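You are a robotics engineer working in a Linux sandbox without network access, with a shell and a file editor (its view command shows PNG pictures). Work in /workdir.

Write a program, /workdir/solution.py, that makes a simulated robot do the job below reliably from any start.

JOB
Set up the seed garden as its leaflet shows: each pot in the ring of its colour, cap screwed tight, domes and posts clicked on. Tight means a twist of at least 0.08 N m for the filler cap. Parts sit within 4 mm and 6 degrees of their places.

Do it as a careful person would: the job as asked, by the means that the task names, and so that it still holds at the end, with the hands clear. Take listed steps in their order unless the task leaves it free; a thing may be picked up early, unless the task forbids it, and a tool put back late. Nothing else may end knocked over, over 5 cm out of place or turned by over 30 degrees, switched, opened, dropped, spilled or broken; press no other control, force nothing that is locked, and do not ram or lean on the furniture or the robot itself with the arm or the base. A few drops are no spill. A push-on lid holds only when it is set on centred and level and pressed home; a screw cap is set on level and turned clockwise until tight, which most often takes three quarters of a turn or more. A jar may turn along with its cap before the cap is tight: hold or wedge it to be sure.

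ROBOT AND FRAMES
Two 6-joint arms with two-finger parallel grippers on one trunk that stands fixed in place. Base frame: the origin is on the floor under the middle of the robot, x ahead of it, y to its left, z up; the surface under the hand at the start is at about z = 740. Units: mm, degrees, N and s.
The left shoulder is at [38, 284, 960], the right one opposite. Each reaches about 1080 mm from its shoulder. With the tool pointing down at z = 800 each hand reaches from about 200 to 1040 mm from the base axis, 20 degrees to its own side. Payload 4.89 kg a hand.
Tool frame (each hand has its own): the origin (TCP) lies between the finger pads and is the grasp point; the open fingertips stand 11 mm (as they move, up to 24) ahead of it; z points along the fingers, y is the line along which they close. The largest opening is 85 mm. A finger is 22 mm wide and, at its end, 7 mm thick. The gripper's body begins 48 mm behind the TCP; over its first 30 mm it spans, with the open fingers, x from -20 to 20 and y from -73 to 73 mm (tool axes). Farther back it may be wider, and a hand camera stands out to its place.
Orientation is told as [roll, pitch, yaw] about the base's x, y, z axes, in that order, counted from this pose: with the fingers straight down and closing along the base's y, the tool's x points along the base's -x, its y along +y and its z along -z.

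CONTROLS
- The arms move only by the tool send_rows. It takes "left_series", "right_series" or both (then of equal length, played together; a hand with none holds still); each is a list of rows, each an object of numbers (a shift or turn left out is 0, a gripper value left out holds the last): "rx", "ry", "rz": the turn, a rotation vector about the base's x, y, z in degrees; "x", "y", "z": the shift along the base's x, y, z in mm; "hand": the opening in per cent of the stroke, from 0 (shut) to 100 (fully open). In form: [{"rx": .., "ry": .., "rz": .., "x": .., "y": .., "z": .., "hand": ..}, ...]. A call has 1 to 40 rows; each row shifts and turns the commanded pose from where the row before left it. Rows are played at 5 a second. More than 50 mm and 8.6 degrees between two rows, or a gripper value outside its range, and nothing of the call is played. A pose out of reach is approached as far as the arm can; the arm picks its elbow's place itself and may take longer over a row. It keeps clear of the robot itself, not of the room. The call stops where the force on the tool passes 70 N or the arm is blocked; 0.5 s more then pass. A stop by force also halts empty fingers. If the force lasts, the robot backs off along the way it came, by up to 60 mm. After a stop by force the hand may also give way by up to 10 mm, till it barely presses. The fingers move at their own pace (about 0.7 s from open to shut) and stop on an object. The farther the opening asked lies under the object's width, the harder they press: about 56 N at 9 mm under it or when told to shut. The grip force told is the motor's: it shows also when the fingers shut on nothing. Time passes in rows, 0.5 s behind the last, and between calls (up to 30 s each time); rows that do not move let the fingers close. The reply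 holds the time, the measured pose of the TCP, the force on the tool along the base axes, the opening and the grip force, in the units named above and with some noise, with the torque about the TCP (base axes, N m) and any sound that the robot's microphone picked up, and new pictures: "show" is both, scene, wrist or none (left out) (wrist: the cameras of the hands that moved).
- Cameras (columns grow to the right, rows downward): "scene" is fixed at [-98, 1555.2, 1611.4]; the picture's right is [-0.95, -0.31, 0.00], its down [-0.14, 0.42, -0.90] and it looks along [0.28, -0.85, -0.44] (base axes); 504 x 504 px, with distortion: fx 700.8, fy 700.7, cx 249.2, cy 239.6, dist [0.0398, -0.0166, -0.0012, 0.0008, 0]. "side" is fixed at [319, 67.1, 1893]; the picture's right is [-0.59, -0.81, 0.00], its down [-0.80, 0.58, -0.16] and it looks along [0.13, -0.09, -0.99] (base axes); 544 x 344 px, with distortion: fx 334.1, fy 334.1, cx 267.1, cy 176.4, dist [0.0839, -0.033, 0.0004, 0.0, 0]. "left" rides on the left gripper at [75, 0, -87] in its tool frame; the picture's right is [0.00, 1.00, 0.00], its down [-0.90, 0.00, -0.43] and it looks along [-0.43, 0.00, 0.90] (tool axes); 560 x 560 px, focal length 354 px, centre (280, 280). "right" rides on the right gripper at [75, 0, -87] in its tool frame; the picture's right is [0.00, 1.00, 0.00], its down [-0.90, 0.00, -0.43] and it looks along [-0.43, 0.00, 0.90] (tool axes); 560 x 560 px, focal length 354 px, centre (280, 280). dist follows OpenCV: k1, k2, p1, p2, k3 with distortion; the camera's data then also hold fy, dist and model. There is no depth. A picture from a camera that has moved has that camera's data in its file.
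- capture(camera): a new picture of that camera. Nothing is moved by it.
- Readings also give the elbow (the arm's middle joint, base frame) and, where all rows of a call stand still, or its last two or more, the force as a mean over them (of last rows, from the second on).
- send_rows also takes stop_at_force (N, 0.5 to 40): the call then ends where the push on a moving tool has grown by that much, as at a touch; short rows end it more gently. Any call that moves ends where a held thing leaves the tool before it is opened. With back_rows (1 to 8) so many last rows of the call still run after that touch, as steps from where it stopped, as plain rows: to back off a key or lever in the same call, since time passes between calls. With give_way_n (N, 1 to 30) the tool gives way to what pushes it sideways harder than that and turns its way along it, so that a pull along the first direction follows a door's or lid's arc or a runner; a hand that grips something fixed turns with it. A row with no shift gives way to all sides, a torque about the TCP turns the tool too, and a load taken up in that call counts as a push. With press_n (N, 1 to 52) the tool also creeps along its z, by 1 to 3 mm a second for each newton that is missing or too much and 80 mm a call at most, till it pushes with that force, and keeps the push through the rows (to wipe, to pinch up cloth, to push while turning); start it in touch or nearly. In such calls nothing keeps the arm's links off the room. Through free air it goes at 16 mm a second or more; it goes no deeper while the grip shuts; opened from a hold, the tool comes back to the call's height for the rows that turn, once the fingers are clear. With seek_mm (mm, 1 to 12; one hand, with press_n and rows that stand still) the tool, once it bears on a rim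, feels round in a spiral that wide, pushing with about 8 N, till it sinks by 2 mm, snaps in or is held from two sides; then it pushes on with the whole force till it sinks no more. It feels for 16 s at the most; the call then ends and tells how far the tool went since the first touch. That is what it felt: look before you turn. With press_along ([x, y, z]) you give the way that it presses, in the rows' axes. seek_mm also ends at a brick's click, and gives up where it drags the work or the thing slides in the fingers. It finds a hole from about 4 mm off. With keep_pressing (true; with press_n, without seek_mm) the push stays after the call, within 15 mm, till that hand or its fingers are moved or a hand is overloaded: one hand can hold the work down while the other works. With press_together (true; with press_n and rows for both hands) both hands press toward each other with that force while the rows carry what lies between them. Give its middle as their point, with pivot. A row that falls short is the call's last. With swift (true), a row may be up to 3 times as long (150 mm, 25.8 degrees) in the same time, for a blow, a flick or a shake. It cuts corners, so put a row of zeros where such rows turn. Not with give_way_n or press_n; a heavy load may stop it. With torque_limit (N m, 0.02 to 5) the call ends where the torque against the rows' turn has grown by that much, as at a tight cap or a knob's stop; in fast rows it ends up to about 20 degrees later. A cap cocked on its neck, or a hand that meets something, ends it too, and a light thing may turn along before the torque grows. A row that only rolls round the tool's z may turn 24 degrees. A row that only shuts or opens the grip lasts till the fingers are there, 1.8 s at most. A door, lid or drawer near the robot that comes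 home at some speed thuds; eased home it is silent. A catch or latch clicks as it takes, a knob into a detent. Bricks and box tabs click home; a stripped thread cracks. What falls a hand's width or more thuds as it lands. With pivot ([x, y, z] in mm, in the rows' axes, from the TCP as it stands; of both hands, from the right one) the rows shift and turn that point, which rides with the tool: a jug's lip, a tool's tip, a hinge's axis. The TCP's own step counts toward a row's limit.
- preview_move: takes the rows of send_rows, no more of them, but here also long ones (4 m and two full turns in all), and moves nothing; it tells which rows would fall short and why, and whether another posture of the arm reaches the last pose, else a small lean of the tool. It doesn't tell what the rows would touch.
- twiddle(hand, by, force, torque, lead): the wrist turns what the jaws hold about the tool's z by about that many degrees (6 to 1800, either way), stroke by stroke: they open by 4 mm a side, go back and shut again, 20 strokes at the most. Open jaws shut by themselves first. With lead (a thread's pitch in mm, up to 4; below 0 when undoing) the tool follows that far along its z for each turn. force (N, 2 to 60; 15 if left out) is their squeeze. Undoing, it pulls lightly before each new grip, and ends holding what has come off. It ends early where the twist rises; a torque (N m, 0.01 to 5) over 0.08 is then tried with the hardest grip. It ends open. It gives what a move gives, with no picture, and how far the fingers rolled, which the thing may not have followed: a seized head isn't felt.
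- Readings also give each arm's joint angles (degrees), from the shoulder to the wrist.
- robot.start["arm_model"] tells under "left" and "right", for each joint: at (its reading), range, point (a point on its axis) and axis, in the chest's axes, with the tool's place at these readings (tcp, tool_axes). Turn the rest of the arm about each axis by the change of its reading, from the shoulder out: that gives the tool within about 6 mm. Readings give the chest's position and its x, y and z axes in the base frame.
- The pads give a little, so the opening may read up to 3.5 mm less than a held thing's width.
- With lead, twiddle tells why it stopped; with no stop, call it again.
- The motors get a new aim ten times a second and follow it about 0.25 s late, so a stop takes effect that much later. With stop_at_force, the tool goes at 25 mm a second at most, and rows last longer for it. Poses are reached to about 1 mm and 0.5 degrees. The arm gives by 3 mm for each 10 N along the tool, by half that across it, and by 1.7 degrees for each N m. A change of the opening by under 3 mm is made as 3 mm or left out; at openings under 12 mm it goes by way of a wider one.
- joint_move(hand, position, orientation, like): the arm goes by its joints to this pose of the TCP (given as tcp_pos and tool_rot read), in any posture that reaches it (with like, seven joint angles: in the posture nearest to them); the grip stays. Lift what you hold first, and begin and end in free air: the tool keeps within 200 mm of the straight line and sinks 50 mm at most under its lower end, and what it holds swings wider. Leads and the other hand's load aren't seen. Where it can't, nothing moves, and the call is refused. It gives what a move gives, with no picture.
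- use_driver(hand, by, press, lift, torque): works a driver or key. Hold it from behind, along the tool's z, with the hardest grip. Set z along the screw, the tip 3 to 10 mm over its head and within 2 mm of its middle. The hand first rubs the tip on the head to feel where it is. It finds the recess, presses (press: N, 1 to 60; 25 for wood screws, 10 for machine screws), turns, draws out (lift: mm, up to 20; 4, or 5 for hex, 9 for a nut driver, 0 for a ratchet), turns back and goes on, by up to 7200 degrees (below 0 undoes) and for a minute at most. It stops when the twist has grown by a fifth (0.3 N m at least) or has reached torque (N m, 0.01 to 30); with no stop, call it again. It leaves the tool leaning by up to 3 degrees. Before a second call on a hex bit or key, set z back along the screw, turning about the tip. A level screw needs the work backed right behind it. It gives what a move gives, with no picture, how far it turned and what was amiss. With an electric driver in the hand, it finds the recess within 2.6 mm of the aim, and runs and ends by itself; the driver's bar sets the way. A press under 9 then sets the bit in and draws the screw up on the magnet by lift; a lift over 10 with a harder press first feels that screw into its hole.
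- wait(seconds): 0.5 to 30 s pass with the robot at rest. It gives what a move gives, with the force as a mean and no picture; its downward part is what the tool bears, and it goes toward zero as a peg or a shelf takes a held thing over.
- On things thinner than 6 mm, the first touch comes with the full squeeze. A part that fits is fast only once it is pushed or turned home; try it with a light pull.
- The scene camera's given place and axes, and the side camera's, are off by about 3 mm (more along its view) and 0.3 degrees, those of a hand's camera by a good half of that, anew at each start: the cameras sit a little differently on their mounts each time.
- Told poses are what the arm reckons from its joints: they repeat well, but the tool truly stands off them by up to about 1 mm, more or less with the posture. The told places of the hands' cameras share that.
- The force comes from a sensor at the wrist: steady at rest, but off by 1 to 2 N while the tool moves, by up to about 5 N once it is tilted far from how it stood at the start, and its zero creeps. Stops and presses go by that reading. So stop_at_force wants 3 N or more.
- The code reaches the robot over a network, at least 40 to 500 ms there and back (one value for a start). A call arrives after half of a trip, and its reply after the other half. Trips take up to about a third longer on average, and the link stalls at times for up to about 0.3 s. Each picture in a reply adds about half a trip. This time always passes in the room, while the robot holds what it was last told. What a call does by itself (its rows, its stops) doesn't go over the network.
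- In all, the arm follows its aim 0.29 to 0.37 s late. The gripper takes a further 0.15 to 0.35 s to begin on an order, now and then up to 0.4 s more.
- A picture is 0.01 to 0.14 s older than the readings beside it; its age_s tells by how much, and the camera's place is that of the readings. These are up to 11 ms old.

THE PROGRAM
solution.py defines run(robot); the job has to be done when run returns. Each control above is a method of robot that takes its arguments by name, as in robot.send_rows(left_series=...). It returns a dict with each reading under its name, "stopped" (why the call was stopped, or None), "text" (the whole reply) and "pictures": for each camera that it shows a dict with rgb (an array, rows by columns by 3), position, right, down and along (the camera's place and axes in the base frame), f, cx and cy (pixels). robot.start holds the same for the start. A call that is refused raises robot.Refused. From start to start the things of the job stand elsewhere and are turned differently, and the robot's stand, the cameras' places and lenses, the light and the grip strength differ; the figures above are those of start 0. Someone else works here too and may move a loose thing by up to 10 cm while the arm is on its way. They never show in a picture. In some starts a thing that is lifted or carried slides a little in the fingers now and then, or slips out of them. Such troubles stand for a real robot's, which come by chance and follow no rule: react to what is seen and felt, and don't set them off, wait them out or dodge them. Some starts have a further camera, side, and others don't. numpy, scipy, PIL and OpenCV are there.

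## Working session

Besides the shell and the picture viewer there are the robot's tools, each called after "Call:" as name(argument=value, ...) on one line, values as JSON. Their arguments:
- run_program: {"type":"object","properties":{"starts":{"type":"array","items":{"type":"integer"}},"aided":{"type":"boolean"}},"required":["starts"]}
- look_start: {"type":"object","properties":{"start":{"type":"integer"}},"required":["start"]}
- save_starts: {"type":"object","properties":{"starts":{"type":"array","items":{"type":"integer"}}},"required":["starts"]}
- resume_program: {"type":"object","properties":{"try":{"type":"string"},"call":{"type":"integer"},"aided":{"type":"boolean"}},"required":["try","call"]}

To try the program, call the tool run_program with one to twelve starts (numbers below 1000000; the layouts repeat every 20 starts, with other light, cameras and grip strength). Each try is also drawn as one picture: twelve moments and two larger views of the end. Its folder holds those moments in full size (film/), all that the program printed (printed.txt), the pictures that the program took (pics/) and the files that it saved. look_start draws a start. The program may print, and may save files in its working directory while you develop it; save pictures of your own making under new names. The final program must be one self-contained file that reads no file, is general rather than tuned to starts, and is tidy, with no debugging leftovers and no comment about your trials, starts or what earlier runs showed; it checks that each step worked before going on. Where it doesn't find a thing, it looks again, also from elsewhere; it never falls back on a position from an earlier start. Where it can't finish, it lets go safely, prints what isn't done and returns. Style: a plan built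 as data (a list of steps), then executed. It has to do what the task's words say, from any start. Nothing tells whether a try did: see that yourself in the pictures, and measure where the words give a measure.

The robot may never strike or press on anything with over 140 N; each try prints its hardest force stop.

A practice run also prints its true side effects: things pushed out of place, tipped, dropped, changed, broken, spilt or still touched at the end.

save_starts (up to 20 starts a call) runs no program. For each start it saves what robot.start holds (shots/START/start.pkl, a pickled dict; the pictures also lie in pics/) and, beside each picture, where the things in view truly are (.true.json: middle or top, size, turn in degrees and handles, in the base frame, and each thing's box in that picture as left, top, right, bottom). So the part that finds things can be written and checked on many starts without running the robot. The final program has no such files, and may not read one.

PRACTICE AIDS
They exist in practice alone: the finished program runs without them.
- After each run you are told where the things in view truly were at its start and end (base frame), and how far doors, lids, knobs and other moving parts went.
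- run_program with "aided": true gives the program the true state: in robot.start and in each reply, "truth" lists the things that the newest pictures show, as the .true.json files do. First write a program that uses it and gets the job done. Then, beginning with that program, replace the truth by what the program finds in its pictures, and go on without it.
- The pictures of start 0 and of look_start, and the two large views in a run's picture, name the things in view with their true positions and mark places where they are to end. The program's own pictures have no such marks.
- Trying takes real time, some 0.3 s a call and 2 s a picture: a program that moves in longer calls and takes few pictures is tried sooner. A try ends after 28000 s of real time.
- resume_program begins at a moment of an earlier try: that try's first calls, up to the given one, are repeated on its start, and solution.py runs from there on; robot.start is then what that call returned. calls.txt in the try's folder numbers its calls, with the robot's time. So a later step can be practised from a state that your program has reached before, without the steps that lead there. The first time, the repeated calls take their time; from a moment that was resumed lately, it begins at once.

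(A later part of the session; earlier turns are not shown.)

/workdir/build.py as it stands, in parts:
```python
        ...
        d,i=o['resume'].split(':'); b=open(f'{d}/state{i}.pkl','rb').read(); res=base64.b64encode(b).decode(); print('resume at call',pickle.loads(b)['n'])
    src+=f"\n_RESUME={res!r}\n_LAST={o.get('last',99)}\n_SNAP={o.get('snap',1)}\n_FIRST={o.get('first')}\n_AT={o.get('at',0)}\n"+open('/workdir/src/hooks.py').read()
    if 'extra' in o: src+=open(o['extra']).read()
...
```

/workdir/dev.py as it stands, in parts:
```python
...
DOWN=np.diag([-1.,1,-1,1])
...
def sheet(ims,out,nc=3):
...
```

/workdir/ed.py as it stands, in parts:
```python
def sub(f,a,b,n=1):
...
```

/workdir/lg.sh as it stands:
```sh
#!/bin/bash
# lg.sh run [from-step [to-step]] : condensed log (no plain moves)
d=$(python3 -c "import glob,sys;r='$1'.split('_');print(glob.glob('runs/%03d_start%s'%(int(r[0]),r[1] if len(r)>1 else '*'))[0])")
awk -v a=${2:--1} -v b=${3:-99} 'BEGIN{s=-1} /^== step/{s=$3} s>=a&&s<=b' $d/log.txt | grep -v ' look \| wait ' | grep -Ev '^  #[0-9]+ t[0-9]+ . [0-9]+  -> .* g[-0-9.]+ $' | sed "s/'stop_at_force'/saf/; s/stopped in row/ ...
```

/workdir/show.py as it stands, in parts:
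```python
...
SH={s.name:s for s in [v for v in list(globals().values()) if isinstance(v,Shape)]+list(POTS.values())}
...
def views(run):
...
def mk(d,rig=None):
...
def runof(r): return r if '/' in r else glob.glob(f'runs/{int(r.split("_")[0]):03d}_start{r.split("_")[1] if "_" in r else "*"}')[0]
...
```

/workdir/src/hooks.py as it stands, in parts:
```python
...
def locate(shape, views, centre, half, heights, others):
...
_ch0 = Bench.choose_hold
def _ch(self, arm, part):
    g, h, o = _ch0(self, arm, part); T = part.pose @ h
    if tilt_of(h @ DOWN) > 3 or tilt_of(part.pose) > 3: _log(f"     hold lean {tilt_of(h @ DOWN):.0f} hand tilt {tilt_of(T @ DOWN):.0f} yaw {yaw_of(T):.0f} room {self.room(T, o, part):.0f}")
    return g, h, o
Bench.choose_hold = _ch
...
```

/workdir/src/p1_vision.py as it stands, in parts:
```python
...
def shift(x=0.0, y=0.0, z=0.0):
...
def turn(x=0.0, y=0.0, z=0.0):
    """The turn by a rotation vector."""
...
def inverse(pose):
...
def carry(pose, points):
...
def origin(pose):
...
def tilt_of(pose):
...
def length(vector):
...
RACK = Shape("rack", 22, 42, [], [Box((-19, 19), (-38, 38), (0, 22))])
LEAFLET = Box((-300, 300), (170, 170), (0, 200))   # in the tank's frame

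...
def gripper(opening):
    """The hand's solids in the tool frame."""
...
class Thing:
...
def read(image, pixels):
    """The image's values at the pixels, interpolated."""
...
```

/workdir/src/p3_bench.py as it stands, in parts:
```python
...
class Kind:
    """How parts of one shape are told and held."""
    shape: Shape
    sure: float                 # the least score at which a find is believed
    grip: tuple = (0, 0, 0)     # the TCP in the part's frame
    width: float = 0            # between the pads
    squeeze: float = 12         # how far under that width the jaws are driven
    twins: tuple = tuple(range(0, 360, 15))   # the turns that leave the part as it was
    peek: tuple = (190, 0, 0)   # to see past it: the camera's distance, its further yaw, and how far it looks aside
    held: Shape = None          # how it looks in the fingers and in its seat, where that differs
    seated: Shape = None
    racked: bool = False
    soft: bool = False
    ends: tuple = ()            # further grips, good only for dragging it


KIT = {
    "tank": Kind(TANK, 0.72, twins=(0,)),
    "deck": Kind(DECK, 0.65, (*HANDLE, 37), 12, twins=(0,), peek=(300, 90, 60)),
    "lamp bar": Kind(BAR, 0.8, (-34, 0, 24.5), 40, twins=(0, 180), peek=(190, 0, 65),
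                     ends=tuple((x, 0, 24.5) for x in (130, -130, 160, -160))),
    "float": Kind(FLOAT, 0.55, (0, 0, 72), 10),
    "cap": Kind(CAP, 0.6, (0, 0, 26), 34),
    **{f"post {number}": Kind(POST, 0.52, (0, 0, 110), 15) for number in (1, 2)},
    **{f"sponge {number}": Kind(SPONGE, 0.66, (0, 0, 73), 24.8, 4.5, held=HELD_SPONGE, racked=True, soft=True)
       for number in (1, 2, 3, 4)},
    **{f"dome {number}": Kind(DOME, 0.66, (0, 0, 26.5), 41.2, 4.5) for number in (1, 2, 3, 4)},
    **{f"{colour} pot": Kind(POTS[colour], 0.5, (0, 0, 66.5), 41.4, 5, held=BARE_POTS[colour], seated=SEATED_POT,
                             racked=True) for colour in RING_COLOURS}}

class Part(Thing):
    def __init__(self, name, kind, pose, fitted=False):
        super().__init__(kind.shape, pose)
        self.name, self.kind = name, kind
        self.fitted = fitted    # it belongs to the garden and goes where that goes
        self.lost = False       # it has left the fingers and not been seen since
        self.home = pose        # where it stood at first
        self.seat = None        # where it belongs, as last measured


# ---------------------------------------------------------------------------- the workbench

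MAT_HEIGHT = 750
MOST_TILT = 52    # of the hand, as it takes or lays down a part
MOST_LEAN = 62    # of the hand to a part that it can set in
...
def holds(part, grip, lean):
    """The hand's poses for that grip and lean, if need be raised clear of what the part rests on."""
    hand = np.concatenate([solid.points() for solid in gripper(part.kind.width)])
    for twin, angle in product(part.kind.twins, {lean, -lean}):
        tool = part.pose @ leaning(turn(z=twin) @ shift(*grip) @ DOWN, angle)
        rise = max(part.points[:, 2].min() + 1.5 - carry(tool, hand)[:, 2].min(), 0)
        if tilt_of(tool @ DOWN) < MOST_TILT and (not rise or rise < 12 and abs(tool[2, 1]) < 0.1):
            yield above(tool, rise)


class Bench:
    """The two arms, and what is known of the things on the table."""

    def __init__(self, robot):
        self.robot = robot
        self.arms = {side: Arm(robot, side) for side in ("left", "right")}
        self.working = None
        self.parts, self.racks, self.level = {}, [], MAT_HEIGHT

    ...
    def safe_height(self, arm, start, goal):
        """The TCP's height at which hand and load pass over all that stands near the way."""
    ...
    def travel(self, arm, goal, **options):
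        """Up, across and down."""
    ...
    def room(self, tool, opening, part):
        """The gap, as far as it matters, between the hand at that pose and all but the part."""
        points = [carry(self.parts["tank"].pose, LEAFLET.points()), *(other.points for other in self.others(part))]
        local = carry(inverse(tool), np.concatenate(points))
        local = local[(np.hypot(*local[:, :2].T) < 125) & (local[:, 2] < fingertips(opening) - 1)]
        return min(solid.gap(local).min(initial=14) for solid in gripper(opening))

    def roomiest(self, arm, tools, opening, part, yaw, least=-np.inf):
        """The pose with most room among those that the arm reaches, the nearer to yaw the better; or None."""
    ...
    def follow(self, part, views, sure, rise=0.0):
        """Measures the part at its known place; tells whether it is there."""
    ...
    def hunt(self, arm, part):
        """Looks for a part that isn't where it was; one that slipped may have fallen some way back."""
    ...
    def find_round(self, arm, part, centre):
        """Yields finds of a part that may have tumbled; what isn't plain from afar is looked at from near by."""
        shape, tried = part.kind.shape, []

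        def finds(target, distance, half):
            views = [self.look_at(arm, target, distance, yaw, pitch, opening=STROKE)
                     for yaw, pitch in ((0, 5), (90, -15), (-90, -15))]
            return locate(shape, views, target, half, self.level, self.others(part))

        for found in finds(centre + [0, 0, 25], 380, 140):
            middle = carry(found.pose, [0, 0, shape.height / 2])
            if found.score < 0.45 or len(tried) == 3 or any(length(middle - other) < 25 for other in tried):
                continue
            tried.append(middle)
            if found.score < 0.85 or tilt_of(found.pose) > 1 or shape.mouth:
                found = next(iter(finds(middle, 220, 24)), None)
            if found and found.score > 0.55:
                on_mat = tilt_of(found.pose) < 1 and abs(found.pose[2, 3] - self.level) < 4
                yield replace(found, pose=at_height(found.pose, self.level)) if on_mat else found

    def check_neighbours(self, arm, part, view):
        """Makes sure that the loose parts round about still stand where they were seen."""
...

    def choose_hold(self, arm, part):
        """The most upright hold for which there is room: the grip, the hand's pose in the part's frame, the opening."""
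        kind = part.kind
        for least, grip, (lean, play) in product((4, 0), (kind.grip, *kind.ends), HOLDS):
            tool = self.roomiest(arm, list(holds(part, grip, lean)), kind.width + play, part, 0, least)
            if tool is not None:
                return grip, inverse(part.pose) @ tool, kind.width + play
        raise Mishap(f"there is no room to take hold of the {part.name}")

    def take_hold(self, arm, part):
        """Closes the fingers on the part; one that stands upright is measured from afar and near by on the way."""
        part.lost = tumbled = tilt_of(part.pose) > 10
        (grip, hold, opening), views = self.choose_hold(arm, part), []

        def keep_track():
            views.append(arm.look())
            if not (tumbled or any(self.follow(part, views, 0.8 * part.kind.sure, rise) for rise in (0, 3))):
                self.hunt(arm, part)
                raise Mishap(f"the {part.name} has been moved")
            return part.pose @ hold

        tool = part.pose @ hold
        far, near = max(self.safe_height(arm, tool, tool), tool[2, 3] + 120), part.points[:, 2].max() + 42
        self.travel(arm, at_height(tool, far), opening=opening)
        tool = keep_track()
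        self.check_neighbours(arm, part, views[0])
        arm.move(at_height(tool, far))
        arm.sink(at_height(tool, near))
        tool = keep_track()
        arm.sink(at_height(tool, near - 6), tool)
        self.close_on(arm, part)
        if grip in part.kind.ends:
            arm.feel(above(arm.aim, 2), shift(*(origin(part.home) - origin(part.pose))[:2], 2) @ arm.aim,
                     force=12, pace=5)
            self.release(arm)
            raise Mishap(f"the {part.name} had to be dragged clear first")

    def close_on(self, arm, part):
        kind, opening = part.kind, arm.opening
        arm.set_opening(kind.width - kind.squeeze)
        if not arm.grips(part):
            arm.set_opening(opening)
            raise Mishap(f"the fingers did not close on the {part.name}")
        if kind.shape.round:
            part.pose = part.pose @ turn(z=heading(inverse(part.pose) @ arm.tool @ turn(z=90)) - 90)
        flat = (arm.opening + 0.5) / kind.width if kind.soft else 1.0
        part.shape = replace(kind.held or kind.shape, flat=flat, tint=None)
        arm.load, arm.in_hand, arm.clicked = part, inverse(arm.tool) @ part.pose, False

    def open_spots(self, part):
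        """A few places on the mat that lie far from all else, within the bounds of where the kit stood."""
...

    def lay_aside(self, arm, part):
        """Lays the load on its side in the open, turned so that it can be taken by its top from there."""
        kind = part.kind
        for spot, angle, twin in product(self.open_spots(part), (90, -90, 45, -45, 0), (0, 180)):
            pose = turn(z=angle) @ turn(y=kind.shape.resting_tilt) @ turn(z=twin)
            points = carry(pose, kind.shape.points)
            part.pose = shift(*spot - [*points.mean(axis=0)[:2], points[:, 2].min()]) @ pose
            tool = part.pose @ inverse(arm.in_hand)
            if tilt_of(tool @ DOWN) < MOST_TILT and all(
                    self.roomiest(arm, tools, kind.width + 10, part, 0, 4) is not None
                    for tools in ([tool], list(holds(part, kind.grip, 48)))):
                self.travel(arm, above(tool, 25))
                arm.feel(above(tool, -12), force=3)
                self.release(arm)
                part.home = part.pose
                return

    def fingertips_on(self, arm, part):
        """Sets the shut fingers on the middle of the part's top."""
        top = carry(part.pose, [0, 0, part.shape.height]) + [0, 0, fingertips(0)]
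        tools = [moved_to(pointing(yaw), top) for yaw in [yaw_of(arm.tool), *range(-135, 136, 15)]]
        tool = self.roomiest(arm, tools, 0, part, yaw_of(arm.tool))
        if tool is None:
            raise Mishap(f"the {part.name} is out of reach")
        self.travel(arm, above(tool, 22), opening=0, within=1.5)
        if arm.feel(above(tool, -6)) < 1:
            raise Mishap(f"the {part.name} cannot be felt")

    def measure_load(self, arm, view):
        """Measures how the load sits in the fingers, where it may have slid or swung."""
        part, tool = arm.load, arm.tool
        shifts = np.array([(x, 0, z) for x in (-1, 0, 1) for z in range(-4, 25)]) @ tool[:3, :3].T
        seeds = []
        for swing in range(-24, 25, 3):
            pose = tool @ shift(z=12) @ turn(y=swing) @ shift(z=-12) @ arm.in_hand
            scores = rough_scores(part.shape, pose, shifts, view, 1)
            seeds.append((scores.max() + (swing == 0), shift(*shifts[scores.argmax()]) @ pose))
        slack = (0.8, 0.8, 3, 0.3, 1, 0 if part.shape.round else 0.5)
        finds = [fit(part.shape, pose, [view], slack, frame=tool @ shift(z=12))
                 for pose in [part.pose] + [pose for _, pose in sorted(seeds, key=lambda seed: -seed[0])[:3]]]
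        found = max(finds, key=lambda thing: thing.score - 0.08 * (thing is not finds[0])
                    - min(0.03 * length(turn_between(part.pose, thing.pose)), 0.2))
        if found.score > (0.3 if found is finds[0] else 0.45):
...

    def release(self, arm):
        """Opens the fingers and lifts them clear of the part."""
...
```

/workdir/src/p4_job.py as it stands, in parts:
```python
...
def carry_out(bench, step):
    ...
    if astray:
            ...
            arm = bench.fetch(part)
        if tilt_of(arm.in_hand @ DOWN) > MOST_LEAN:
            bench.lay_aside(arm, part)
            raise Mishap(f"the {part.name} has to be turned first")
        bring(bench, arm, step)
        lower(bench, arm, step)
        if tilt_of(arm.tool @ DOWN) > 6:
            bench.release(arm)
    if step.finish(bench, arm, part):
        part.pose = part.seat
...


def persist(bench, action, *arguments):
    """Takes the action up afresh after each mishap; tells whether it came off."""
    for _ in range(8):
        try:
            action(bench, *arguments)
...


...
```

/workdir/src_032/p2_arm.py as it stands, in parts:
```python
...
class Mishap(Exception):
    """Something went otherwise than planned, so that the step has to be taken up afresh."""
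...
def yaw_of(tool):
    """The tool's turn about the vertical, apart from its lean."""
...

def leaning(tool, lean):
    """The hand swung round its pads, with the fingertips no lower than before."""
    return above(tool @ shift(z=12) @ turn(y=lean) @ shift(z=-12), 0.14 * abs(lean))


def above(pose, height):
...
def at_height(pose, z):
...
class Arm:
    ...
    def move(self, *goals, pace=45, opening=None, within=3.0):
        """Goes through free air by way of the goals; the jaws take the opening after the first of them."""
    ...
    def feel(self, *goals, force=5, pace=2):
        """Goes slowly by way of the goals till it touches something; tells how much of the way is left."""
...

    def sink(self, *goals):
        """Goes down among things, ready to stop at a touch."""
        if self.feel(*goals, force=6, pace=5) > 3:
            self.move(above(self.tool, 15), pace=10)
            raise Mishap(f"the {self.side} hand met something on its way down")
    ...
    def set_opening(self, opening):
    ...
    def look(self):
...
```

```bash
cd /workdir; cat > hd.py <<'E'
from show import *
for f in ('p2_arm','p3_bench'): exec(open(f'src/{f}.py').read())
def scene(run,n):
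    V,F=views(runof(run)); d=V[n]; f=[f for f in F if n in f[0]][-1]; b=Bench.__new__(Bench); b.parts={}; b.racks=[]; b.level=750.5
    for sn,P,nm in d['parts']:
        if not nm: b.racks.append(Thing(SH[sn],P)); continue
        p=Part(nm,KIT.get(nm) or Kind(LUG,.4),P); p.shape=SH[sn]; b.parts[nm]=p
    return b,f[2]
CASES=[('35_3',340,'green pot'),('35_3',433,'sponge 1'),('35_3',533,'dome 1'),('35_3',582,'dome 2'),('35_4',57,'float'),('35_4',475,'sponge 3'),('35_4',673,'dome 3'),('35_4',722,'dome 4'),('35_10',627,'dome 2')]
if __name__=='__main__':
  for run,n,nm in CASES:
    b,P=scene(run,n); p=b.parts[nm]; p.pose=P; p.shape=p.kind.shape; out=f"{nm} t{tilt_of(P):.0f}:"
    for lean,play in HOLDS[1:]:
        T=list(holds(p,p.kind.grip,lean))
        if T:
            R=[b.room(t,p.kind.width+play,p) for t in T]; k=np.argsort(R)[::-1][:2]; out+=f" {lean}[{len(T)}]"+','.join(f"r{R[i]:.0f}y{yaw_of(T[i]):.0f}t{tilt_of(T[i]@DOWN):.0f}" for i in k)
    print(out)
E
python3 hd.py; grep -A12 -m1 'locate dome \[533' runs/035_start3/log.txt | cut -c1-170; grep -A8 -m1 'locate dome \[722' runs/035_start4/log.txt | cut -c1-170
```

```text
green pot t77: 36[6]r-12y85t43,r-12y-95t43 48[8]r-12y-93t33,r-12y87t33 60[8]r-13y-91t25,r-13y89t25 90[10]r-4y93t37,r-4y-87t37 102[8]r-8y-83t32,r-8y97t32 78[10]r-6y92t19,r-6y-88t19 114[8]r-8y-81t42,r-8y99t42
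sponge 1 t133:
dome 1 t179:
dome 2 t110: 60[2]r-23y-42t50,r-27y138t50 90[2]r-14y137t21,r-15y-43t21 102[4]r-13y-39t14,r-13y141t14 78[2]r-16y-42t32,r-16y138t32 114[4]r-9y142t11,r-9y-38t11 130[2]r-7y-44t20,r-7y136t20
float t110: 60[1]r-19y-1t51 90[2]r-24y-2t21,r-24y178t21 102[2]r-42y-2t9,r-42y178t9 78[2]r-14y179t33,r-23y-1t33 114[2]r-17y-2t4,r-17y178t4 130[2]r-20y-2t20,r-24y178t20
sponge 3 t74: 24[6]r-6y18t51,r-9y29t50 36[10]r3y38t39,r3y29t38 48[12]r4y-151t26,r4y29t26 60[14]r4y-151t14,r4y29t14 90[14]r-2y-149t21,r-2y31t21 102[10]r4y29t28,r4y-151t28 78[14]r1y-151t4,r1y29t4 114[10]r4y30t40,r4y-150t40
dome 3 t114: 90[2]r-3y97t25,r-3y-83t25 102[2]r-3y-82t13,r-3y98t13 78[2]r-4y-83t37,r-4y97t37 114[4]r-3y-82t5,r-3y98t5 130[2]r-3y-81t16,r-3y99t16
dome 4 t135: 90[2]r-4y-90t45,r-4y90t45 102[2]r-4y-90t33,r-4y90t33 114[2]r-4y-90t21,r-4y90t21 130[2]r-5y-90t5,r-5y90t5
dome 2 t161:
     locate dome [533, 536, 539] 6s 1.30 [387 -249 766] l179 az-145 TRUE[1 -0 -1] tilt180; 0.99 [387 -248 772] l0 az0; 0.58 [388 -253 763] l129 az-79
  MISHAP there is no room to take hold of the dome 1
== step 11 dome 1 -> orange pot  (call 539, real 2178s)
  #541 t1180 r 14 [85.3] -> [395.6 -237.1 1065.7] [0.1 4.8 -0.2] F[-0.5 0.5 0.2] T[-0.140 -0.010 0.010] w85.2 g0.0 
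  #542 look right
  #544 t1184 r 14 [85.3] -> [363.1 -305.9 1059.7] [-0.2 -14.9 90.0] F[-0.1 1.3 0.3] T[-0.230 0.030 0.000] w85.2 g0.1 
  #545 look right
  #547 t1191 r 26 [85.3] -> [363.1 -167.2 1059.9] [0.2 -15.2 -90.1] F[-0.2 -0.3 -0.0] T[0.060 -0.030 0.000] w85.2 g0.0 
  #548 look right
     locate dome [542, 545, 548] 7s 1.27 [387 -248 766] l179 az-171 TRUE[1 -1 -1] tilt180; 0.99 [387 -248 772] l0 az0; 0.58 [388 -249 772] l114 az-103
  #550 t1202 r 14 [85.3] -> [435.0 -247.4 894.9] [0.0 5.0 0.2] F[-0.2 0.5 0.1] T[-0.060 -0.040 -0.010] w85.2 g0.1 
  #551 look right
  #553 t1207 r 14 [85.3] -> [388.3 -247.5 903.6] [-0.2 -15.1 90.2] F[-0.3 1.0 0.7] T[-0.150 0.030 -0.010] w85.2 g0.1 
     locate dome [722, 725, 728] 12s 1.06 [459 -233 777] l135 az-89 TRUE[1 1 1] tilt133; 0.83 [459 -229 780] l45 az90; 0.69 [461 -235 768] l170 az-27
  MISHAP there is no room to take hold of the dome 4
== step 14 dome 4 -> green pot  (call 728, real 2786s)
  #730 t1566 r 14 [85.3] -> [466.3 -286.9 1066.0] [-0.1 5.1 0.0] F[-0.2 -0.2 0.6] T[0.010 -0.020 -0.040] w85.1 g0.0 
  #731 look right
  #733 t1570 r 14 [85.3] -> [435.3 -356.6 1058.7] [-0.2 -14.9 90.1] F[-0.1 0.4 2.1] T[-0.110 -0.010 -0.010] w85.1 g0.0 
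  #734 look right
  #736 t1577 r 26 [85.3] -> [435.1 -217.3 1058.9] [0.1 -15.2 -89.9] F[0.2 -1.1 -1.1] T[0.080 0.020 -0.040] w85.1 g0.1 
  #737 look right
```

```bash
cd /workdir; W=210 ./lg.sh 35_10 3 3 | sed -n '/DROPPED/,$p' | head -60; W=210 ./lg.sh 35_4 9 9 | grep -A6 'hold lean' | head -9; W=210 ./lg.sh 35_3 6 6 | grep -A5 'hold lean'
```

```text
DROPPED orange pot 10
  MISHAP practice drop
== step 3 orange pot -> deck  (call 222, real 921s)
     follow deck [226] 0.98 [490.9 92.3 818.9] h-89.7 l0.0 d[0.2 -0.0 0.0]  TRUE[0 1 -0] tilt0
     sits orange pot [226, 223] 0.90 [465.2 -5.4 805.7] h-89.7 l0.0 d[-6.1 1.4 17.3]  TRUE[-54 -55 -68] tilt80
  #229 t433 l 14 [61.4] -> [464.5 -5.9 992.6] [0.1 0.0 0.5] F[0.1 -0.7 0.2] T[0.010 0.030 -0.020] w61.2 g0.1 
     follow orange pot [230] 0.43 [459.2 -7.2 805.7] h-89.7 l0.0 d[-6.1 -1.8 0.0]  TRUE[-48 -53 -68] tilt80
  #232 t440 l 19 {saf: 6} -> [459.6 -7.7 907.8] [0.1 0.1 0.5] F[-0.2 -0.6 0.2] T[0.050 -0.030 0.010] w61.2 g0.0 
     follow orange pot [230, 233] 0.25 [458.9 -6.2 805.7] h-89.7 l0.0 d[-0.3 1.0 0.0]  TRUE[-48 -54 -68] tilt80
     follow orange pot [230, 233] 0.30 [458.4 -6.8 807.6] h-89.7 l0.0 d[-0.8 0.4 1.9]  TRUE[-47 -53 -70] tilt80
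  #235 t443 l 6 [85.3] -> [490.6 -6.3 1070.4] [0.0 5.3 0.1] F[-0.7 -0.2 0.5] T[0.050 -0.060 -0.020] w85.2 g0.1 
  #238 t447 l 14 [85.3] -> [458.8 -78.4 1063.2] [0.0 -15.2 89.8] F[-0.1 0.0 -0.2] T[-0.010 -0.010 -0.030] w85.2 g0.0 
  #241 t453 l 26 [85.3] -> [461.7 63.6 1063.1] [0.0 -15.0 -90.1] F[-0.4 -0.6 -0.5] T[0.080 -0.030 0.010] w85.2 g0.1 
     locate orange pot [236, 239, 242] 14s 0.85 [411 -59 767] l80 az175 TRUE[0 -1 0] tilt80; 0.43 [411 -61 772] l98 az169; 0.39 [411 -62 777] l114 az164
  #244 t470 l 14 [85.3] -> [456.4 -57.9 909.7] [-0.1 4.8 0.1] F[-0.0 -0.3 0.4] T[-0.010 0.040 0.000] w85.2 g0.1 
  #247 t474 l 14 [85.3] -> [409.3 -62.9 912.3] [-0.2 -14.7 89.9] F[0.4 -0.3 -0.4] T[0.070 0.080 0.010] w85.2 g0.0 
  #250 t480 l 26 [85.3] -> [411.9 -54.9 912.2] [0.1 -14.9 -90.2] F[-0.2 -0.6 0.1] T[0.050 -0.020 0.000] w85.2 g0.0 
     locate orange pot [245, 248, 251] 9s 0.86 [410 -60 767] l80 az175 TRUE[1 -0 0] tilt80; 0.37 [412 -58 771] l97 az180; 0.27 [407 -59 783] l138 az178
  MISHAP the orange pot has been moved
== step 3 orange pot -> deck  (call 251, real 1012s)
     hold lean 48 hand tilt 33 yaw -0 room 5
  #254 t498 r 14 [51.4] -> [372.9 -54.2 902.4] [-13.0 -31.1 3.3] F[0.1 0.9 -0.8] T[-0.120 -0.120 -0.040] w50.8 g0.1 
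  #257 t504 r 15 {saf: 6} -> [373.7 -53.8 832.6] [-13.0 -31.1 3.3] F[0.5 0.9 -0.4] T[-0.150 0.010 -0.090] w50.8 g0.0 
  #259 t508 r 14 {saf: 6} -> [373.6 -53.9 780.8] [-13.0 -31.1 3.3] F[0.4 0.3 -0.4] T[-0.070 -0.010 -0.040] w50.8 g0.1 
  #260 t509 r 3 [36.4] -> [373.6 -53.8 780.9] [-13.0 -31.1 3.3] F[0.0 0.8 -0.2] T[-0.150 -0.030 -0.080] w40.8 g16.5 
     follow deck [264] 0.97 [490.9 93.0 818.9] h-89.5 l0.0 d[-0.0 0.8 0.0]  TRUE[0 -0 -0] tilt0
     load orange pot [264] 0.53 [472.5 -91.9 879.1] h-89.8 l48.0 d[0.5 0.1 -1.7] in hand [-44.9 -0.3 50.7] [-0.1 -47.8 -0.0] TRUE[-1 1 -4] tilt39
  #267 t520 r 5 {saf: 6} -> [471.9 -13.7 917.9] [-0.1 47.8 -89.7] F[-0.4 -0.5 0.0] T[0.020 -0.020 -0.090] w40.8 g16.8 
     load orange pot [268] 0.50 [471.7 -7.3 853.2] h-89.6 l0.3 d[0.6 0.2 -1.9] in hand [-44.3 -0.1 48.8] [-0.1 -47.5 -0.0] TRUE[-1 4 -4] tilt9
  #271 t524 r 28 {saf: 5} -> [467.3 -10.6 896.7] [-0.2 47.4 -134.6] F[0.7 -0.2 -1.2] T[0.030 0.010 0.020] w40.8 g15.7 row 4: TOUCH
  #272 t526 r 7 {'press_n': 10, 'press_along': [0, 0, -1], 'give_way_n': 2} -> [467.4 -11.8 895.3] [-0.1 47.8 -134.6] F[0.6 -2.2 8.2] T[-0.030 -0.040 -0.100] w40.0 g19.6 
  #273 t528 r 29 {saf: 5} -> [467.1 -12.2 895.2] [-0.1 47.8 -134.6] F[0.4 0.5 -0.2] T[-0.050 0.020 -0.060] w40.0 g19.6 row 3: TOUCH
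  #276 t532 r 28 {saf: 5} -> [466.8 -9.5 896.0] [-0.4 47.3 -134.9] F[0.3 0.2 -0.7] T[-0.010 0.000 -0.030] w40.0 g19.3 row 4: TOUCH
  #277 t534 r 7 {'press_n': 10, 'press_along': [0, 0, -1], 'give_way_n': 2} -> [466.7 -10.3 895.4] [-0.4 47.5 -134.7] F[-0.2 -1.1 8.9] T[0.020 0.090 -0.020] w40.0 g19.7 
  #278 t535 r 29 {saf: 5} -> [466.4 -10.5 895.3] [-0.3 47.5 -134.7] F[0.7 0.3 -0.5] T[-0.080 0.030 -0.040] w40.0 g19.1 row 3: TOUCH
  #281 t539 r 28 {saf: 5} -> [467.8 -12.3 894.6] [-0.3 47.5 -134.7] F[0.6 0.1 -0.8] T[-0.010 0.020 -0.040] w40.0 g19.3 row 4: TOUCH
  #282 t541 r 7 {'press_n': 10, 'press_along': [0, 0, -1], 'give_way_n': 2} -> [467.2 -14.0 893.6] [-0.1 47.3 -134.5] F[-0.3 -2.5 8.6] T[0.030 0.060 0.000] w40.0 g19.0 
  #283 t542 r 28 {saf: 5} -> [467.2 -14.1 893.4] [-0.1 47.3 -134.5] F[0.4 0.2 -0.9] T[-0.040 -0.020 -0.050] w40.0 g18.9 row 2: TOUCH
  #286 t546 r 28 {saf: 5} -> [468.5 -9.6 895.3] [-0.1 47.3 -134.5] F[0.7 -0.1 -0.6] T[-0.040 0.020 -0.010] w40.0 g19.4 row 4: TOUCH
  #287 t548 r 7 {'press_n': 10, 'press_along': [0, 0, -1], 'give_way_n': 2} -> [468.2 -11.4 894.6] [-0.7 48.0 -134.9] F[-0.1 -1.3 9.0] T[0.090 0.050 -0.040] w40.5 g18.9 
  #288 t550 r 29 {saf: 5} -> [467.9 -10.6 894.5] [-0.6 48.0 -134.9] F[0.4 -0.4 0.1] T[-0.030 -0.040 -0.070] w40.0 g18.8 row 4: TOUCH
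  #291 t554 r 28 {saf: 5} -> [466.1 -11.0 894.2] [-0.3 47.3 -134.6] F[0.8 0.4 -0.5] T[-0.050 0.000 -0.050] w40.0 g19.0 row 5: TOUCH
  #292 t556 r 7 {'press_n': 10, 'press_along': [0, 0, -1], 'give_way_n': 2} -> [465.4 -12.4 893.6] [-0.5 48.0 -134.8] F[-0.1 -2.2 8.8] T[-0.010 0.040 -0.020] w40.0 g18.9 
  #293 t557 r 28 {saf: 5} -> [465.7 -12.6 893.4] [-0.5 48.0 -134.8] F[-0.2 -0.1 -0.1] T[-0.060 -0.050 -0.100] w40.0 g18.0 row 2: TOUCH
  #296 t562 r 28 {saf: 5} -> [468.5 -11.4 894.3] [-0.4 47.3 -134.6] F[-1.2 0.7 -0.1] T[0.080 0.080 0.000] w40.0 g18.6 row 5: TOUCH
  #297 t564 r 7 {'press_n': 10, 'press_along': [0, 0, -1], 'give_way_n': 2} -> [467.3 -12.9 893.3] [-0.5 47.7 -134.7] F[-2.1 -0.4 8.6] T[0.140 0.070 0.000] w40.0 g18.6 
  #298 t565 r 28 {saf: 5} -> [467.5 -13.5 893.1] [-0.6 47.6 -134.8] F[0.5 0.1 -0.6] T[-0.010 0.030 0.020] w40.0 g18.5 row 2: TOUCH
  #301 t569 r 28 {saf: 5} -> [466.8 -8.5 895.2] [-0.5 47.7 -134.7] F[0.5 0.6 -0.6] T[-0.090 -0.020 -0.100] w40.0 g18.4 row 4: TOUCH
  #302 t571 r 7 {'press_n': 10, 'press_along': [0, 0, -1], 'give_way_n': 2} -> [466.3 -10.1 894.7] [-0.7 48.1 -134.9] F[-0.7 -1.4 9.1] T[0.130 -0.020 -0.050] w40.0 g19.0 
  #303 t572 r 29 {saf: 5} -> [466.3 -10.4 894.6] [-0.7 48.0 -134.9] F[0.7 -0.6 0.1] T[0.010 0.020 0.000] w40.0 g18.8 row 2: TOUCH
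  #306 t576 r 28 {saf: 5} -> [466.2 -12.3 893.6] [-0.3 47.4 -134.6] F[0.7 0.2 -0.8] T[-0.020 0.010 -0.040] w40.0 g18.4 row 5: TOUCH
  #307 t579 r 7 {'press_n': 10, 'press_along': [0, 0, -1], 'give_way_n': 2} -> [465.8 -14.2 892.5] [-0.9 48.0 -134.9] F[-1.2 -1.9 8.8] T[0.030 0.120 0.020] w40.0 g18.3 
  #308 t580 r 28 {saf: 5} -> [466.2 -14.0 892.6] [-0.9 48.0 -134.9] F[0.2 -0.3 -0.2] T[-0.010 -0.030 -0.040] w40.0 g18.5 row 3: TOUCH
  #311 t584 r 28 {saf: 5} -> [469.8 -9.2 896.8] [0.0 47.1 -134.6] F[0.2 0.4 -0.6] T[-0.060 -0.020 -0.070] w39.3 g16.4 row 4: TOUCH
  #312 t586 r 7 {'press_n': 10, 'press_along': [0, 0, -1], 'give_way_n': 2} -> [468.6 -9.2 896.4] [0.0 47.6 -134.5] F[-2.0 -0.3 8.8] T[0.040 -0.030 -0.040] w39.3 g16.2 
  #313 t587 r 30 {saf: 5} -> [468.3 -9.4 896.2] [0.0 47.6 -134.5] F[0.6 0.1 -0.8] T[0.000 0.010 -0.020] w39.3 g16.2 row 2: TOUCH
  #316 t591 r 28 {saf: 5} -> [464.9 -9.7 895.5] [0.0 47.6 -134.5] F[0.1 -0.1 -0.6] T[-0.020 -0.020 -0.060] w39.3 g16.2 row 4: TOUCH
  #317 t593 r 7 {'press_n': 10, 'press_along': [0, 0, -1], 'give_way_n': 2} -> [465.4 -10.5 895.1] [-0.3 47.9 -134.7] F[-0.3 -2.0 9.2] T[-0.050 -0.050 -0.090] w39.3 g16.6 
  #318 t594 r 29 {saf: 5} -> [465.1 -10.6 895.0] [-0.3 47.9 -134.7] F[0.2 0.3 -0.4] T[-0.040 -0.100 -0.120] w39.3 g16.3 row 3: TOUCH
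  #321 t598 r 28 {saf: 5} -> [469.1 -12.7 896.0] [-0.6 47.5 -134.9] F[0.4 0.5 -0.5] T[-0.080 0.040 -0.090] w39.3 g16.3 row 4: TOUCH
     hold lean 36 hand tilt 39 yaw 38 room 3
  #484 t1023 l 15 [34.8] -> [540.7 -1.9 983.3] [16.6 36.2 43.2] F[0.1 2.1 -1.6] T[-0.270 0.160 0.190] w34.4 g0.0 
  #487 t1030 l 17 {saf: 6} -> [543.1 -2.5 909.0] [16.6 36.2 43.7] F[-0.4 2.1 -1.8] T[-0.240 0.130 0.180] w34.4 g0.1 
  #489 t1033 l 12 {saf: 6} -> [543.0 -2.4 874.4] [16.6 36.2 43.7] F[-0.8 3.3 -0.3] T[-0.360 0.100 0.240] w34.4 g0.2 row 11: TOUCH
  MISHAP the left hand met something on its way down
== step 9 sponge 3 -> purple pot  (call 490, real 1937s)
  #492 t1039 l 12 [85.3] -> [474.3 -97.5 1068.2] [0.2 5.0 0.0] F[-0.0 0.2 -1.0] T[-0.020 -0.010 -0.020] w84.8 g0.0 
--
     hold lean 36 hand tilt 38 yaw 30 room 3
     hold lean 102 hand tilt 43 yaw -84 room 2
  #366 t769 r 9 [51.4] -> [647.7 -3.0 896.1] [36.7 24.1 -76.0] F[0.9 1.0 2.2] T[-0.210 0.240 0.000] w51.1 g0.1 
  #369 t775 r 16 {saf: 6} -> [647.8 -2.7 826.4] [36.7 24.1 -76.0] F[1.0 1.1 2.2] T[-0.260 0.300 0.030] w50.8 g0.2 
  #371 t779 r 13 {saf: 6} -> [648.1 -3.1 783.3] [36.6 24.1 -76.1] F[1.2 1.6 2.6] T[-0.290 0.270 -0.010] w50.8 g0.0 row 13: TOUCH
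  MISHAP the right hand met something on its way down
== step 6 green pot -> deck  (call 372, real 1570s)
```

```bash
cd /workdir; python3 show.py 35_10 t.png 500 3 264c 268c 268r; cat > t13.py <<'E'
from show import *
V,F=views(runof('35_3')); W=[mk(V[n]) for n in (660,663,666)]
sheet([cv2.resize(w.p['rgb'][::-1,::-1,::-1].copy(),(500,500)) for w in W],'t1.png',3)
E
python3 t13.py
```

```text
(no output)
```

View /workdir/t.png

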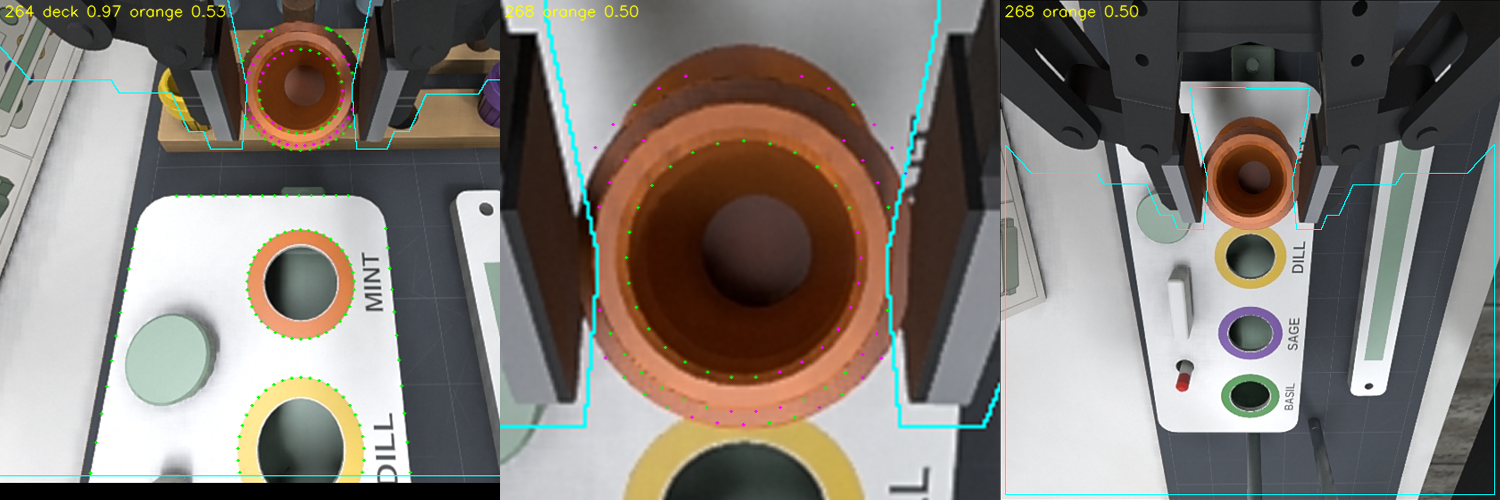

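View /workdir/t1.png

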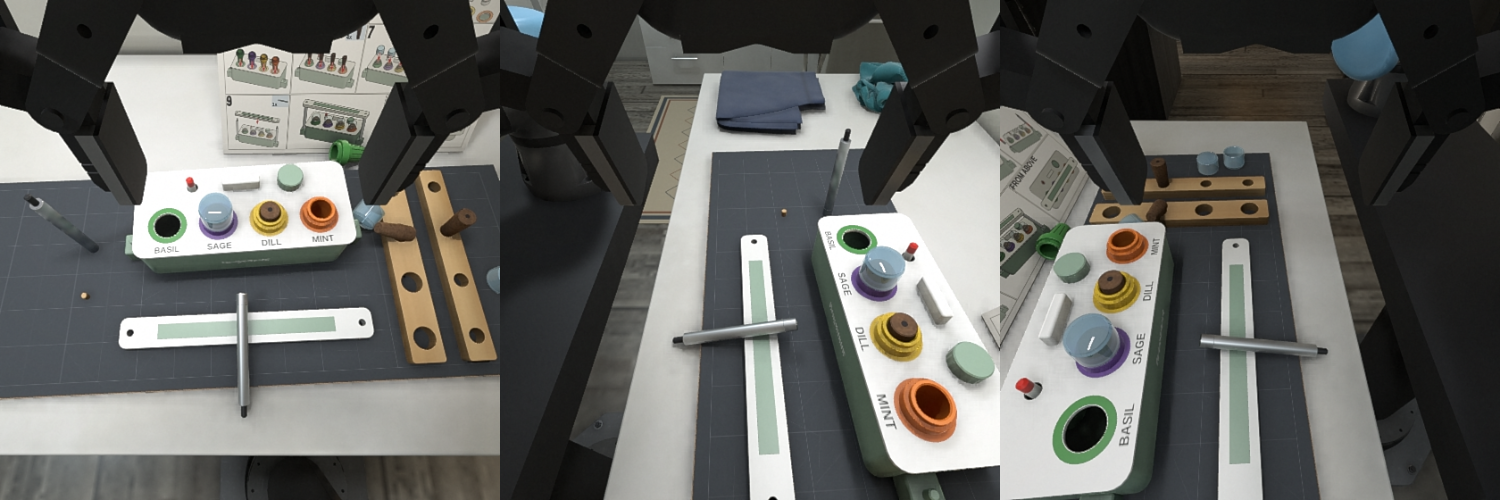

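```bash
cd /workdir; cp -r src src_035; cat > /tmp/e.py <<'E'
import sys,re; sys.path.insert(0,'/workdir')
from ed import sub
sub('p1','''LEAFLET = Box((-300, 300), (170, 170), (0, 200))   # in the tank's frame''','''LEAFLET = carry(shift(y=162) @ turn(x=-20), Box((-300, 300), (0, 0), (0, 220)).points())   # in the tank's frame''')
sub('p3','LEAFLET.points())','LEAFLET)')
sub('p2','''def leaning(tool, lean):
    """The hand swung round its pads, with the fingertips no lower than before."""
    return above(tool @ shift(z=12) @ turn(y=lean) @ shift(z=-12), 0.14 * abs(lean))
''','''def swung(tool, angle):
    """The pose swung round the line between the hand's pads."""
    return tool @ shift(z=12) @ turn(y=angle) @ shift(z=-12)
''')
sub('p3','pose = tool @ shift(z=12) @ turn(y=swing) @ shift(z=-12) @ arm.in_hand','pose = swung(tool, swing) @ arm.in_hand')
for f in ('p2','p3','p4'): sub(f,'part.kind.width','part.width',0)
sub('p2','''    def sink(self, *goals):
        """Goes down among things, ready to stop at a touch."""
        if self.feel(*goals, force=6, pace=5) > 3:
''','''    def sink(self, *goals, within=3):
        """Goes down among things, ready to stop at a touch."""
        if self.feel(*goals, force=6, pace=5) > within:
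''')
sub('p3','''    ends: tuple = ()            # further grips, good only for dragging it
''','''    spares: tuple = ()          # further grips with their widths, good only for getting it into the open
''')
sub('p3','Kind(TANK, 0.72,','Kind(TANK, 0.56,')
sub('p3','''                     ends=tuple((x, 0, 24.5) for x in (130, -130, 160, -160))),
    "float": Kind(FLOAT, 0.55, (0, 0, 72), 10),''','''                     spares=[((x, 0, 24.5), 40) for x in (130, -130, 160, -160)]),
    "float": Kind(FLOAT, 0.55, (0, 0, 72), 10, spares=[((0, 0, 50), 10), ((0, 0, 21), 26)]),''')
sub('p3','''Kind(POST, 0.52, (0, 0, 110), 15) for number in (1, 2)},
    **{f"sponge {number}": Kind(SPONGE, 0.66, (0, 0, 73), 24.8, 4.5, held=HELD_SPONGE, racked=True, soft=True)
       for number in (1, 2, 3, 4)},''','''Kind(POST, 0.52, (0, 0, 110), 15, spares=[((0, 0, 85), 15), ((0, 0, 55), 15)])
       for number in (1, 2)},
    **{f"sponge {number}": Kind(SPONGE, 0.66, (0, 0, 73), 24.8, 4.5, held=HELD_SPONGE, racked=True, soft=True,
                                spares=[((0, 0, 50), 22.5), ((0, 0, 30), 20)]) for number in (1, 2, 3, 4)},''')
sub('p3','''                             racked=True) for colour''','''                             racked=True, spares=[((0, 0, 36), 30)]) for colour''')
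sub('p3','''        self.seat = None        # where it belongs, as last measured
''','''        self.seat = None        # where it belongs, as last measured
        self.width = kind.width  # where it is gripped
        self.missed = []        # the holds that have come to nothing since it tumbled
''')
s=open('/workdir/src/p3_bench.py').read()
i,j=s.index('MOST_TILT = 52'),s.index('class Bench')
s=s[:i]+'''MOST_TILT = 62    # of the hand, as it takes or puts down a part
LEANS = (0, 12, 24, 36, 48, 60, 90, 102, 78, 114, 130)   # of the hand to the part


def holds(part, grip, lean, lift=0):
    """The hand's poses for that grip and lean, raised by lift or till they clear what the part rests on."""
    hand = np.concatenate([solid.points() for solid in gripper(part.width)])
    for twin, angle in product(part.kind.twins, {lean, -lean}):
        hold = above(swung(turn(z=twin) @ shift(*grip) @ DOWN, angle), 0 if part.shape.round else 0.14 * lean)
        tool = part.pose @ hold
        rise = max(part.points[:, 2].min() + 1.5 - carry(tool, hand)[:, 2].min(), lift)
        lets_it_stand = lean > MOST_TILT or carry(hold, hand)[:, 2].min() > -7
        if tilt_of(tool @ DOWN) < MOST_TILT and lets_it_stand and (not rise or rise < 12 and abs(tool[2, 1]) < 0.14):
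            yield above(tool, rise)


'''+s[j:]
i,j=s.index('    def choose_hold'),s.index('    def close_on')
s=s[:i]+'''    def choose_hold(self, arm, part):
        """The plainest hold for which there is room: the hand's pose in the part's frame, and the jaws' opening."""
        kind = part.kind
        grips = [(kind.grip, kind.width), *kind.spares]
        for least, (grip, part.width), lean, lift, play in product((3, 0), grips, LEANS, (0, 6), (20, 10)):
            if (grip, lean, lift) not in part.missed and not (play > 10 and (lean or lift)):
                tool = self.roomiest(arm, list(holds(part, grip, lean, lift)), part.width + play, part, 0, least)
                if tool is not None:
                    part.missed += [(grip, lean, lift)] * part.lost
                    return inverse(part.pose) @ tool, part.width + play
        raise Mishap(f"there is no room to take hold of the {part.name}")

    def take_hold(self, arm, part):
        """Closes the fingers on the part; one that stands upright is measured from afar and near by on the way."""
        part.lost = tumbled = tilt_of(part.pose) > 10
        (hold, opening), views = self.choose_hold(arm, part), []

        def keep_track():
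            views.append(arm.look())
            if not (tumbled or any(self.follow(part, views, 0.8 * part.kind.sure, rise) for rise in (0, 3))):
                self.hunt(arm, part)
                raise Mishap(f"the {part.name} has been moved")
            return part.pose @ hold

        tool = part.pose @ hold
        far, near = max(self.safe_height(arm, tool, tool), tool[2, 3] + 120), part.points[:, 2].max() + 42
        self.travel(arm, at_height(tool, far), opening=opening)
        tool = keep_track()
        self.check_neighbours(arm, part, views[0])
        arm.move(at_height(tool, far))
        arm.sink(at_height(tool, near))
        tool = keep_track()
        arm.sink(at_height(tool, near - 6), tool, within=7 if tumbled else 3)
        self.close_on(arm, part)
        if length(origin(hold) - part.kind.grip) > (1 if part.shape.round else 50):
            (self.put_aside if part.shape.round else self.drag_home)(arm, part)
            raise Mishap(f"the {part.name} had to be brought into the open first")

'''+s[j:]
i,j=s.index('    def lay_aside'),s.index('    def fingertips_on')
s=s[:i]+'''    def put_aside(self, arm, part):
        """Puts the load down in the open: upright, or else on its side so that it can be taken by its top."""
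        kind, upright = part.kind, tilt_of(arm.in_hand @ DOWN) < MOST_TILT
        for spot, angle, twin in product(self.open_spots(part), (90, -90, 180, 45, -45, 135, -135, 0), (0, 180)):
            pose = turn(z=angle) @ turn(y=0 if upright else kind.shape.resting_tilt) @ turn(z=twin)
            points = carry(pose, kind.shape.points)
            part.pose = pose = shift(*spot - [*points.mean(axis=0)[:2], points[:, 2].min()]) @ pose
            now = [pose @ inverse(arm.in_hand)]
            then = [tool for lean in ((0,) if upright else (48, 60)) for tool in holds(part, kind.grip, lean)]
            if tilt_of(now[0] @ DOWN) < MOST_TILT and all(
                    self.roomiest(arm, tools, part.width + 10, part, 0, 4) is not None for tools in (now, then)):
                self.travel(arm, above(now[0], 25))
                arm.feel(above(now[0], -12), force=3)
                self.release(arm)
                part.home = pose
                return

    def drag_home(self, arm, part):
        """Drags the load back over the mat toward where it lay at first."""
        way = (origin(part.home) - origin(part.pose))[:2]
        arm.feel(above(arm.aim, 2), shift(*way, 2) @ arm.aim, force=12, pace=5)
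        self.release(arm)

'''+s[j:]
open('/workdir/src/p3_bench.py','w').write(s)
sub('p3','''        arm.set_opening(kind.width - kind.squeeze)''','''        arm.set_opening(part.width - kind.squeeze)''')
sub('p3','''(arm.opening + 0.5) / kind.width if''','''(arm.opening + 0.5) / part.width if''')
sub('p3','''        arm.load, arm.in_hand, arm.clicked = part, inverse(arm.tool) @ part.pose, False''','''        arm.load, arm.in_hand, arm.clicked, part.missed = part, inverse(arm.tool) @ part.pose, False, []''')
sub('p3','found.score < 0.45 or len(tried)','found.score < 0.42 or len(tried)')
sub('p3','found.score > 0.55:','found.score > 0.5:')
sub('p4','''        if tilt_of(arm.in_hand @ DOWN) > MOST_LEAN:
            bench.lay_aside(arm, part)
            raise Mishap(f"the {part.name} has to be turned first")
''','')
sub('p4','''        if tilt_of(arm.tool @ DOWN) > 6:
            bench.release(arm)
''','')
sub('p4','for _ in range(8):\n        try:','for _ in range(10):\n        try:')
s=open('/workdir/src/hooks.py').read()
s=s.replace("g, h, o = _ch0(self, arm, part)","h, o = _ch0(self, arm, part)").replace("return g, h, o","return h, o").replace('hold lean {tilt_of(h @ DOWN):.0f}','hold lean {tilt_of(h @ DOWN):.0f} {part.missed[-1:]}')
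open('/workdir/src/hooks.py','w').write(s)
E
python3 /tmp/e.py; cat > hd2.py <<'E'
from hd import *
class A:
    def reaches(s,*g): return abs(yaw_of(g[0]))<150
for run,n,nm in CASES+[('35_10',245,'orange pot'),('35_10',765,'post 2'),('35_3',261,'yellow pot')]:
    b,P=scene(run,n); p=b.parts[nm]; p.pose=P; p.shape=p.kind.shape; p.lost=True; t0=time.time()
    try:
        h,o=b.choose_hold(A(),p); T=P@h; print(nm,f"t{tilt_of(P):.0f}",p.missed,f"hand tilt {tilt_of(T@DOWN):.0f} yaw {yaw_of(T):.0f} room {b.room(T,o,p):.0f} roll {T[2,1]:.2f} camera {T[2,0]:.2f}",f"{time.time()-t0:.0f}s",np.round(b.open_spots(p)[:3])[:,:2].tolist())
    except Mishap as e: print(nm,e,f"{time.time()-t0:.0f}s")
E
python3 hd2.py; cat > t13.py <<'E'
from show import *
V,F=views(runof('35_3')); W=[mk(V[n]) for n in (660,663,666)]; oth=[t for t,d in zip(W[0].parts,V[660]['parts']) if d[2]!='post 1']
d0=distinct
def distinct(shape,seeds,others,most):
    L=d0(shape,seeds,others,120); sc={id(p):s for s,p in seeds}
    for k,p in enumerate(L):
        m=carry(p,[0,0,78])
        if k<3 or k==15 or m[0]<380 and abs(m[1]-130)<30: print(k,round(sc[id(p)],2),m.round(),round(tilt_of(p)))
    return L[:most]
c=carry(W[0].pose,[0,0,380]); print(c)
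F=locate(POST,W,np.array([370,170,775.]),140,750.5,oth); print([(round(f.score,2),carry(f.pose,[0,0,78]).round()) for f in F[:2]])
E
python3 t13.py
```

```text
green pot t77 [((0, 0, 66.5), 90, 0)] hand tilt 24 yaw -86 room 2 roll 0.33 camera 0.23 1s [[570.0, 363.0], [570.0, -37.0], [450.0, -37.0]]
sponge 1 t133 [((0, 0, 30), 90, 0)] hand tilt 45 yaw -81 room 5 roll -0.20 camera 0.68 0s [[660.0, 313.0], [630.0, 363.0], [660.0, 263.0]]
dome 1 t179 [((0, 0, 26.5), 130, 0)] hand tilt 49 yaw 32 room 14 roll -0.00 camera -0.75 0s [[639.0, 366.0], [609.0, 366.0], [369.0, -234.0]]
dome 2 there is no room to take hold of the dome 2 0s
float t110 [((0, 0, 50), 102, 0)] hand tilt 9 yaw -2 room 14 roll 0.03 camera 0.15 0s [[551.0, 267.0], [521.0, 17.0], [521.0, -33.0]]
sponge 3 t74 [((0, 0, 73), 24, 6)] hand tilt 50 yaw 29 room 3 roll -0.02 camera 0.76 0s [[583.0, 267.0], [343.0, 267.0], [553.0, 267.0]]
dome 3 t114 [((0, 0, 26.5), 90, 6)] hand tilt 25 yaw -83 room 3 roll 0.09 camera -0.41 0s [[542.0, -332.0], [512.0, -332.0], [572.0, -332.0]]
dome 4 t135 [((0, 0, 26.5), 90, 6)] hand tilt 45 yaw -90 room 5 roll 0.00 camera 0.70 0s [[572.0, 241.0], [422.0, -109.0], [452.0, -309.0]]
dome 2 there is no room to take hold of the dome 2 0s
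orange pot t80 [((0, 0, 66.5), 36, 0)] hand tilt 45 yaw 1 room 6 roll -0.19 camera -0.68 0s [[531.0, 316.0], [321.0, 316.0], [411.0, -84.0]]
post 2 t90 [((0, 0, 110), 48, 0)] hand tilt 43 yaw 11 room 1 roll -0.06 camera -0.67 1s [[505.0, -284.0], [475.0, -284.0], [445.0, -284.0]]
yellow pot t66 [((0, 0, 66.5), 90, 0)] hand tilt 24 yaw 89 room 7 roll -0.06 camera 0.40 0s [[567.0, 363.0], [447.0, -37.0], [567.0, -37.0]]
[451.84203098 133.11060231 844.96710729]
[(np.float64(0.48), array([441.,  97., 900.])), (np.float64(0.47), array([434., 185., 899.]))]
```

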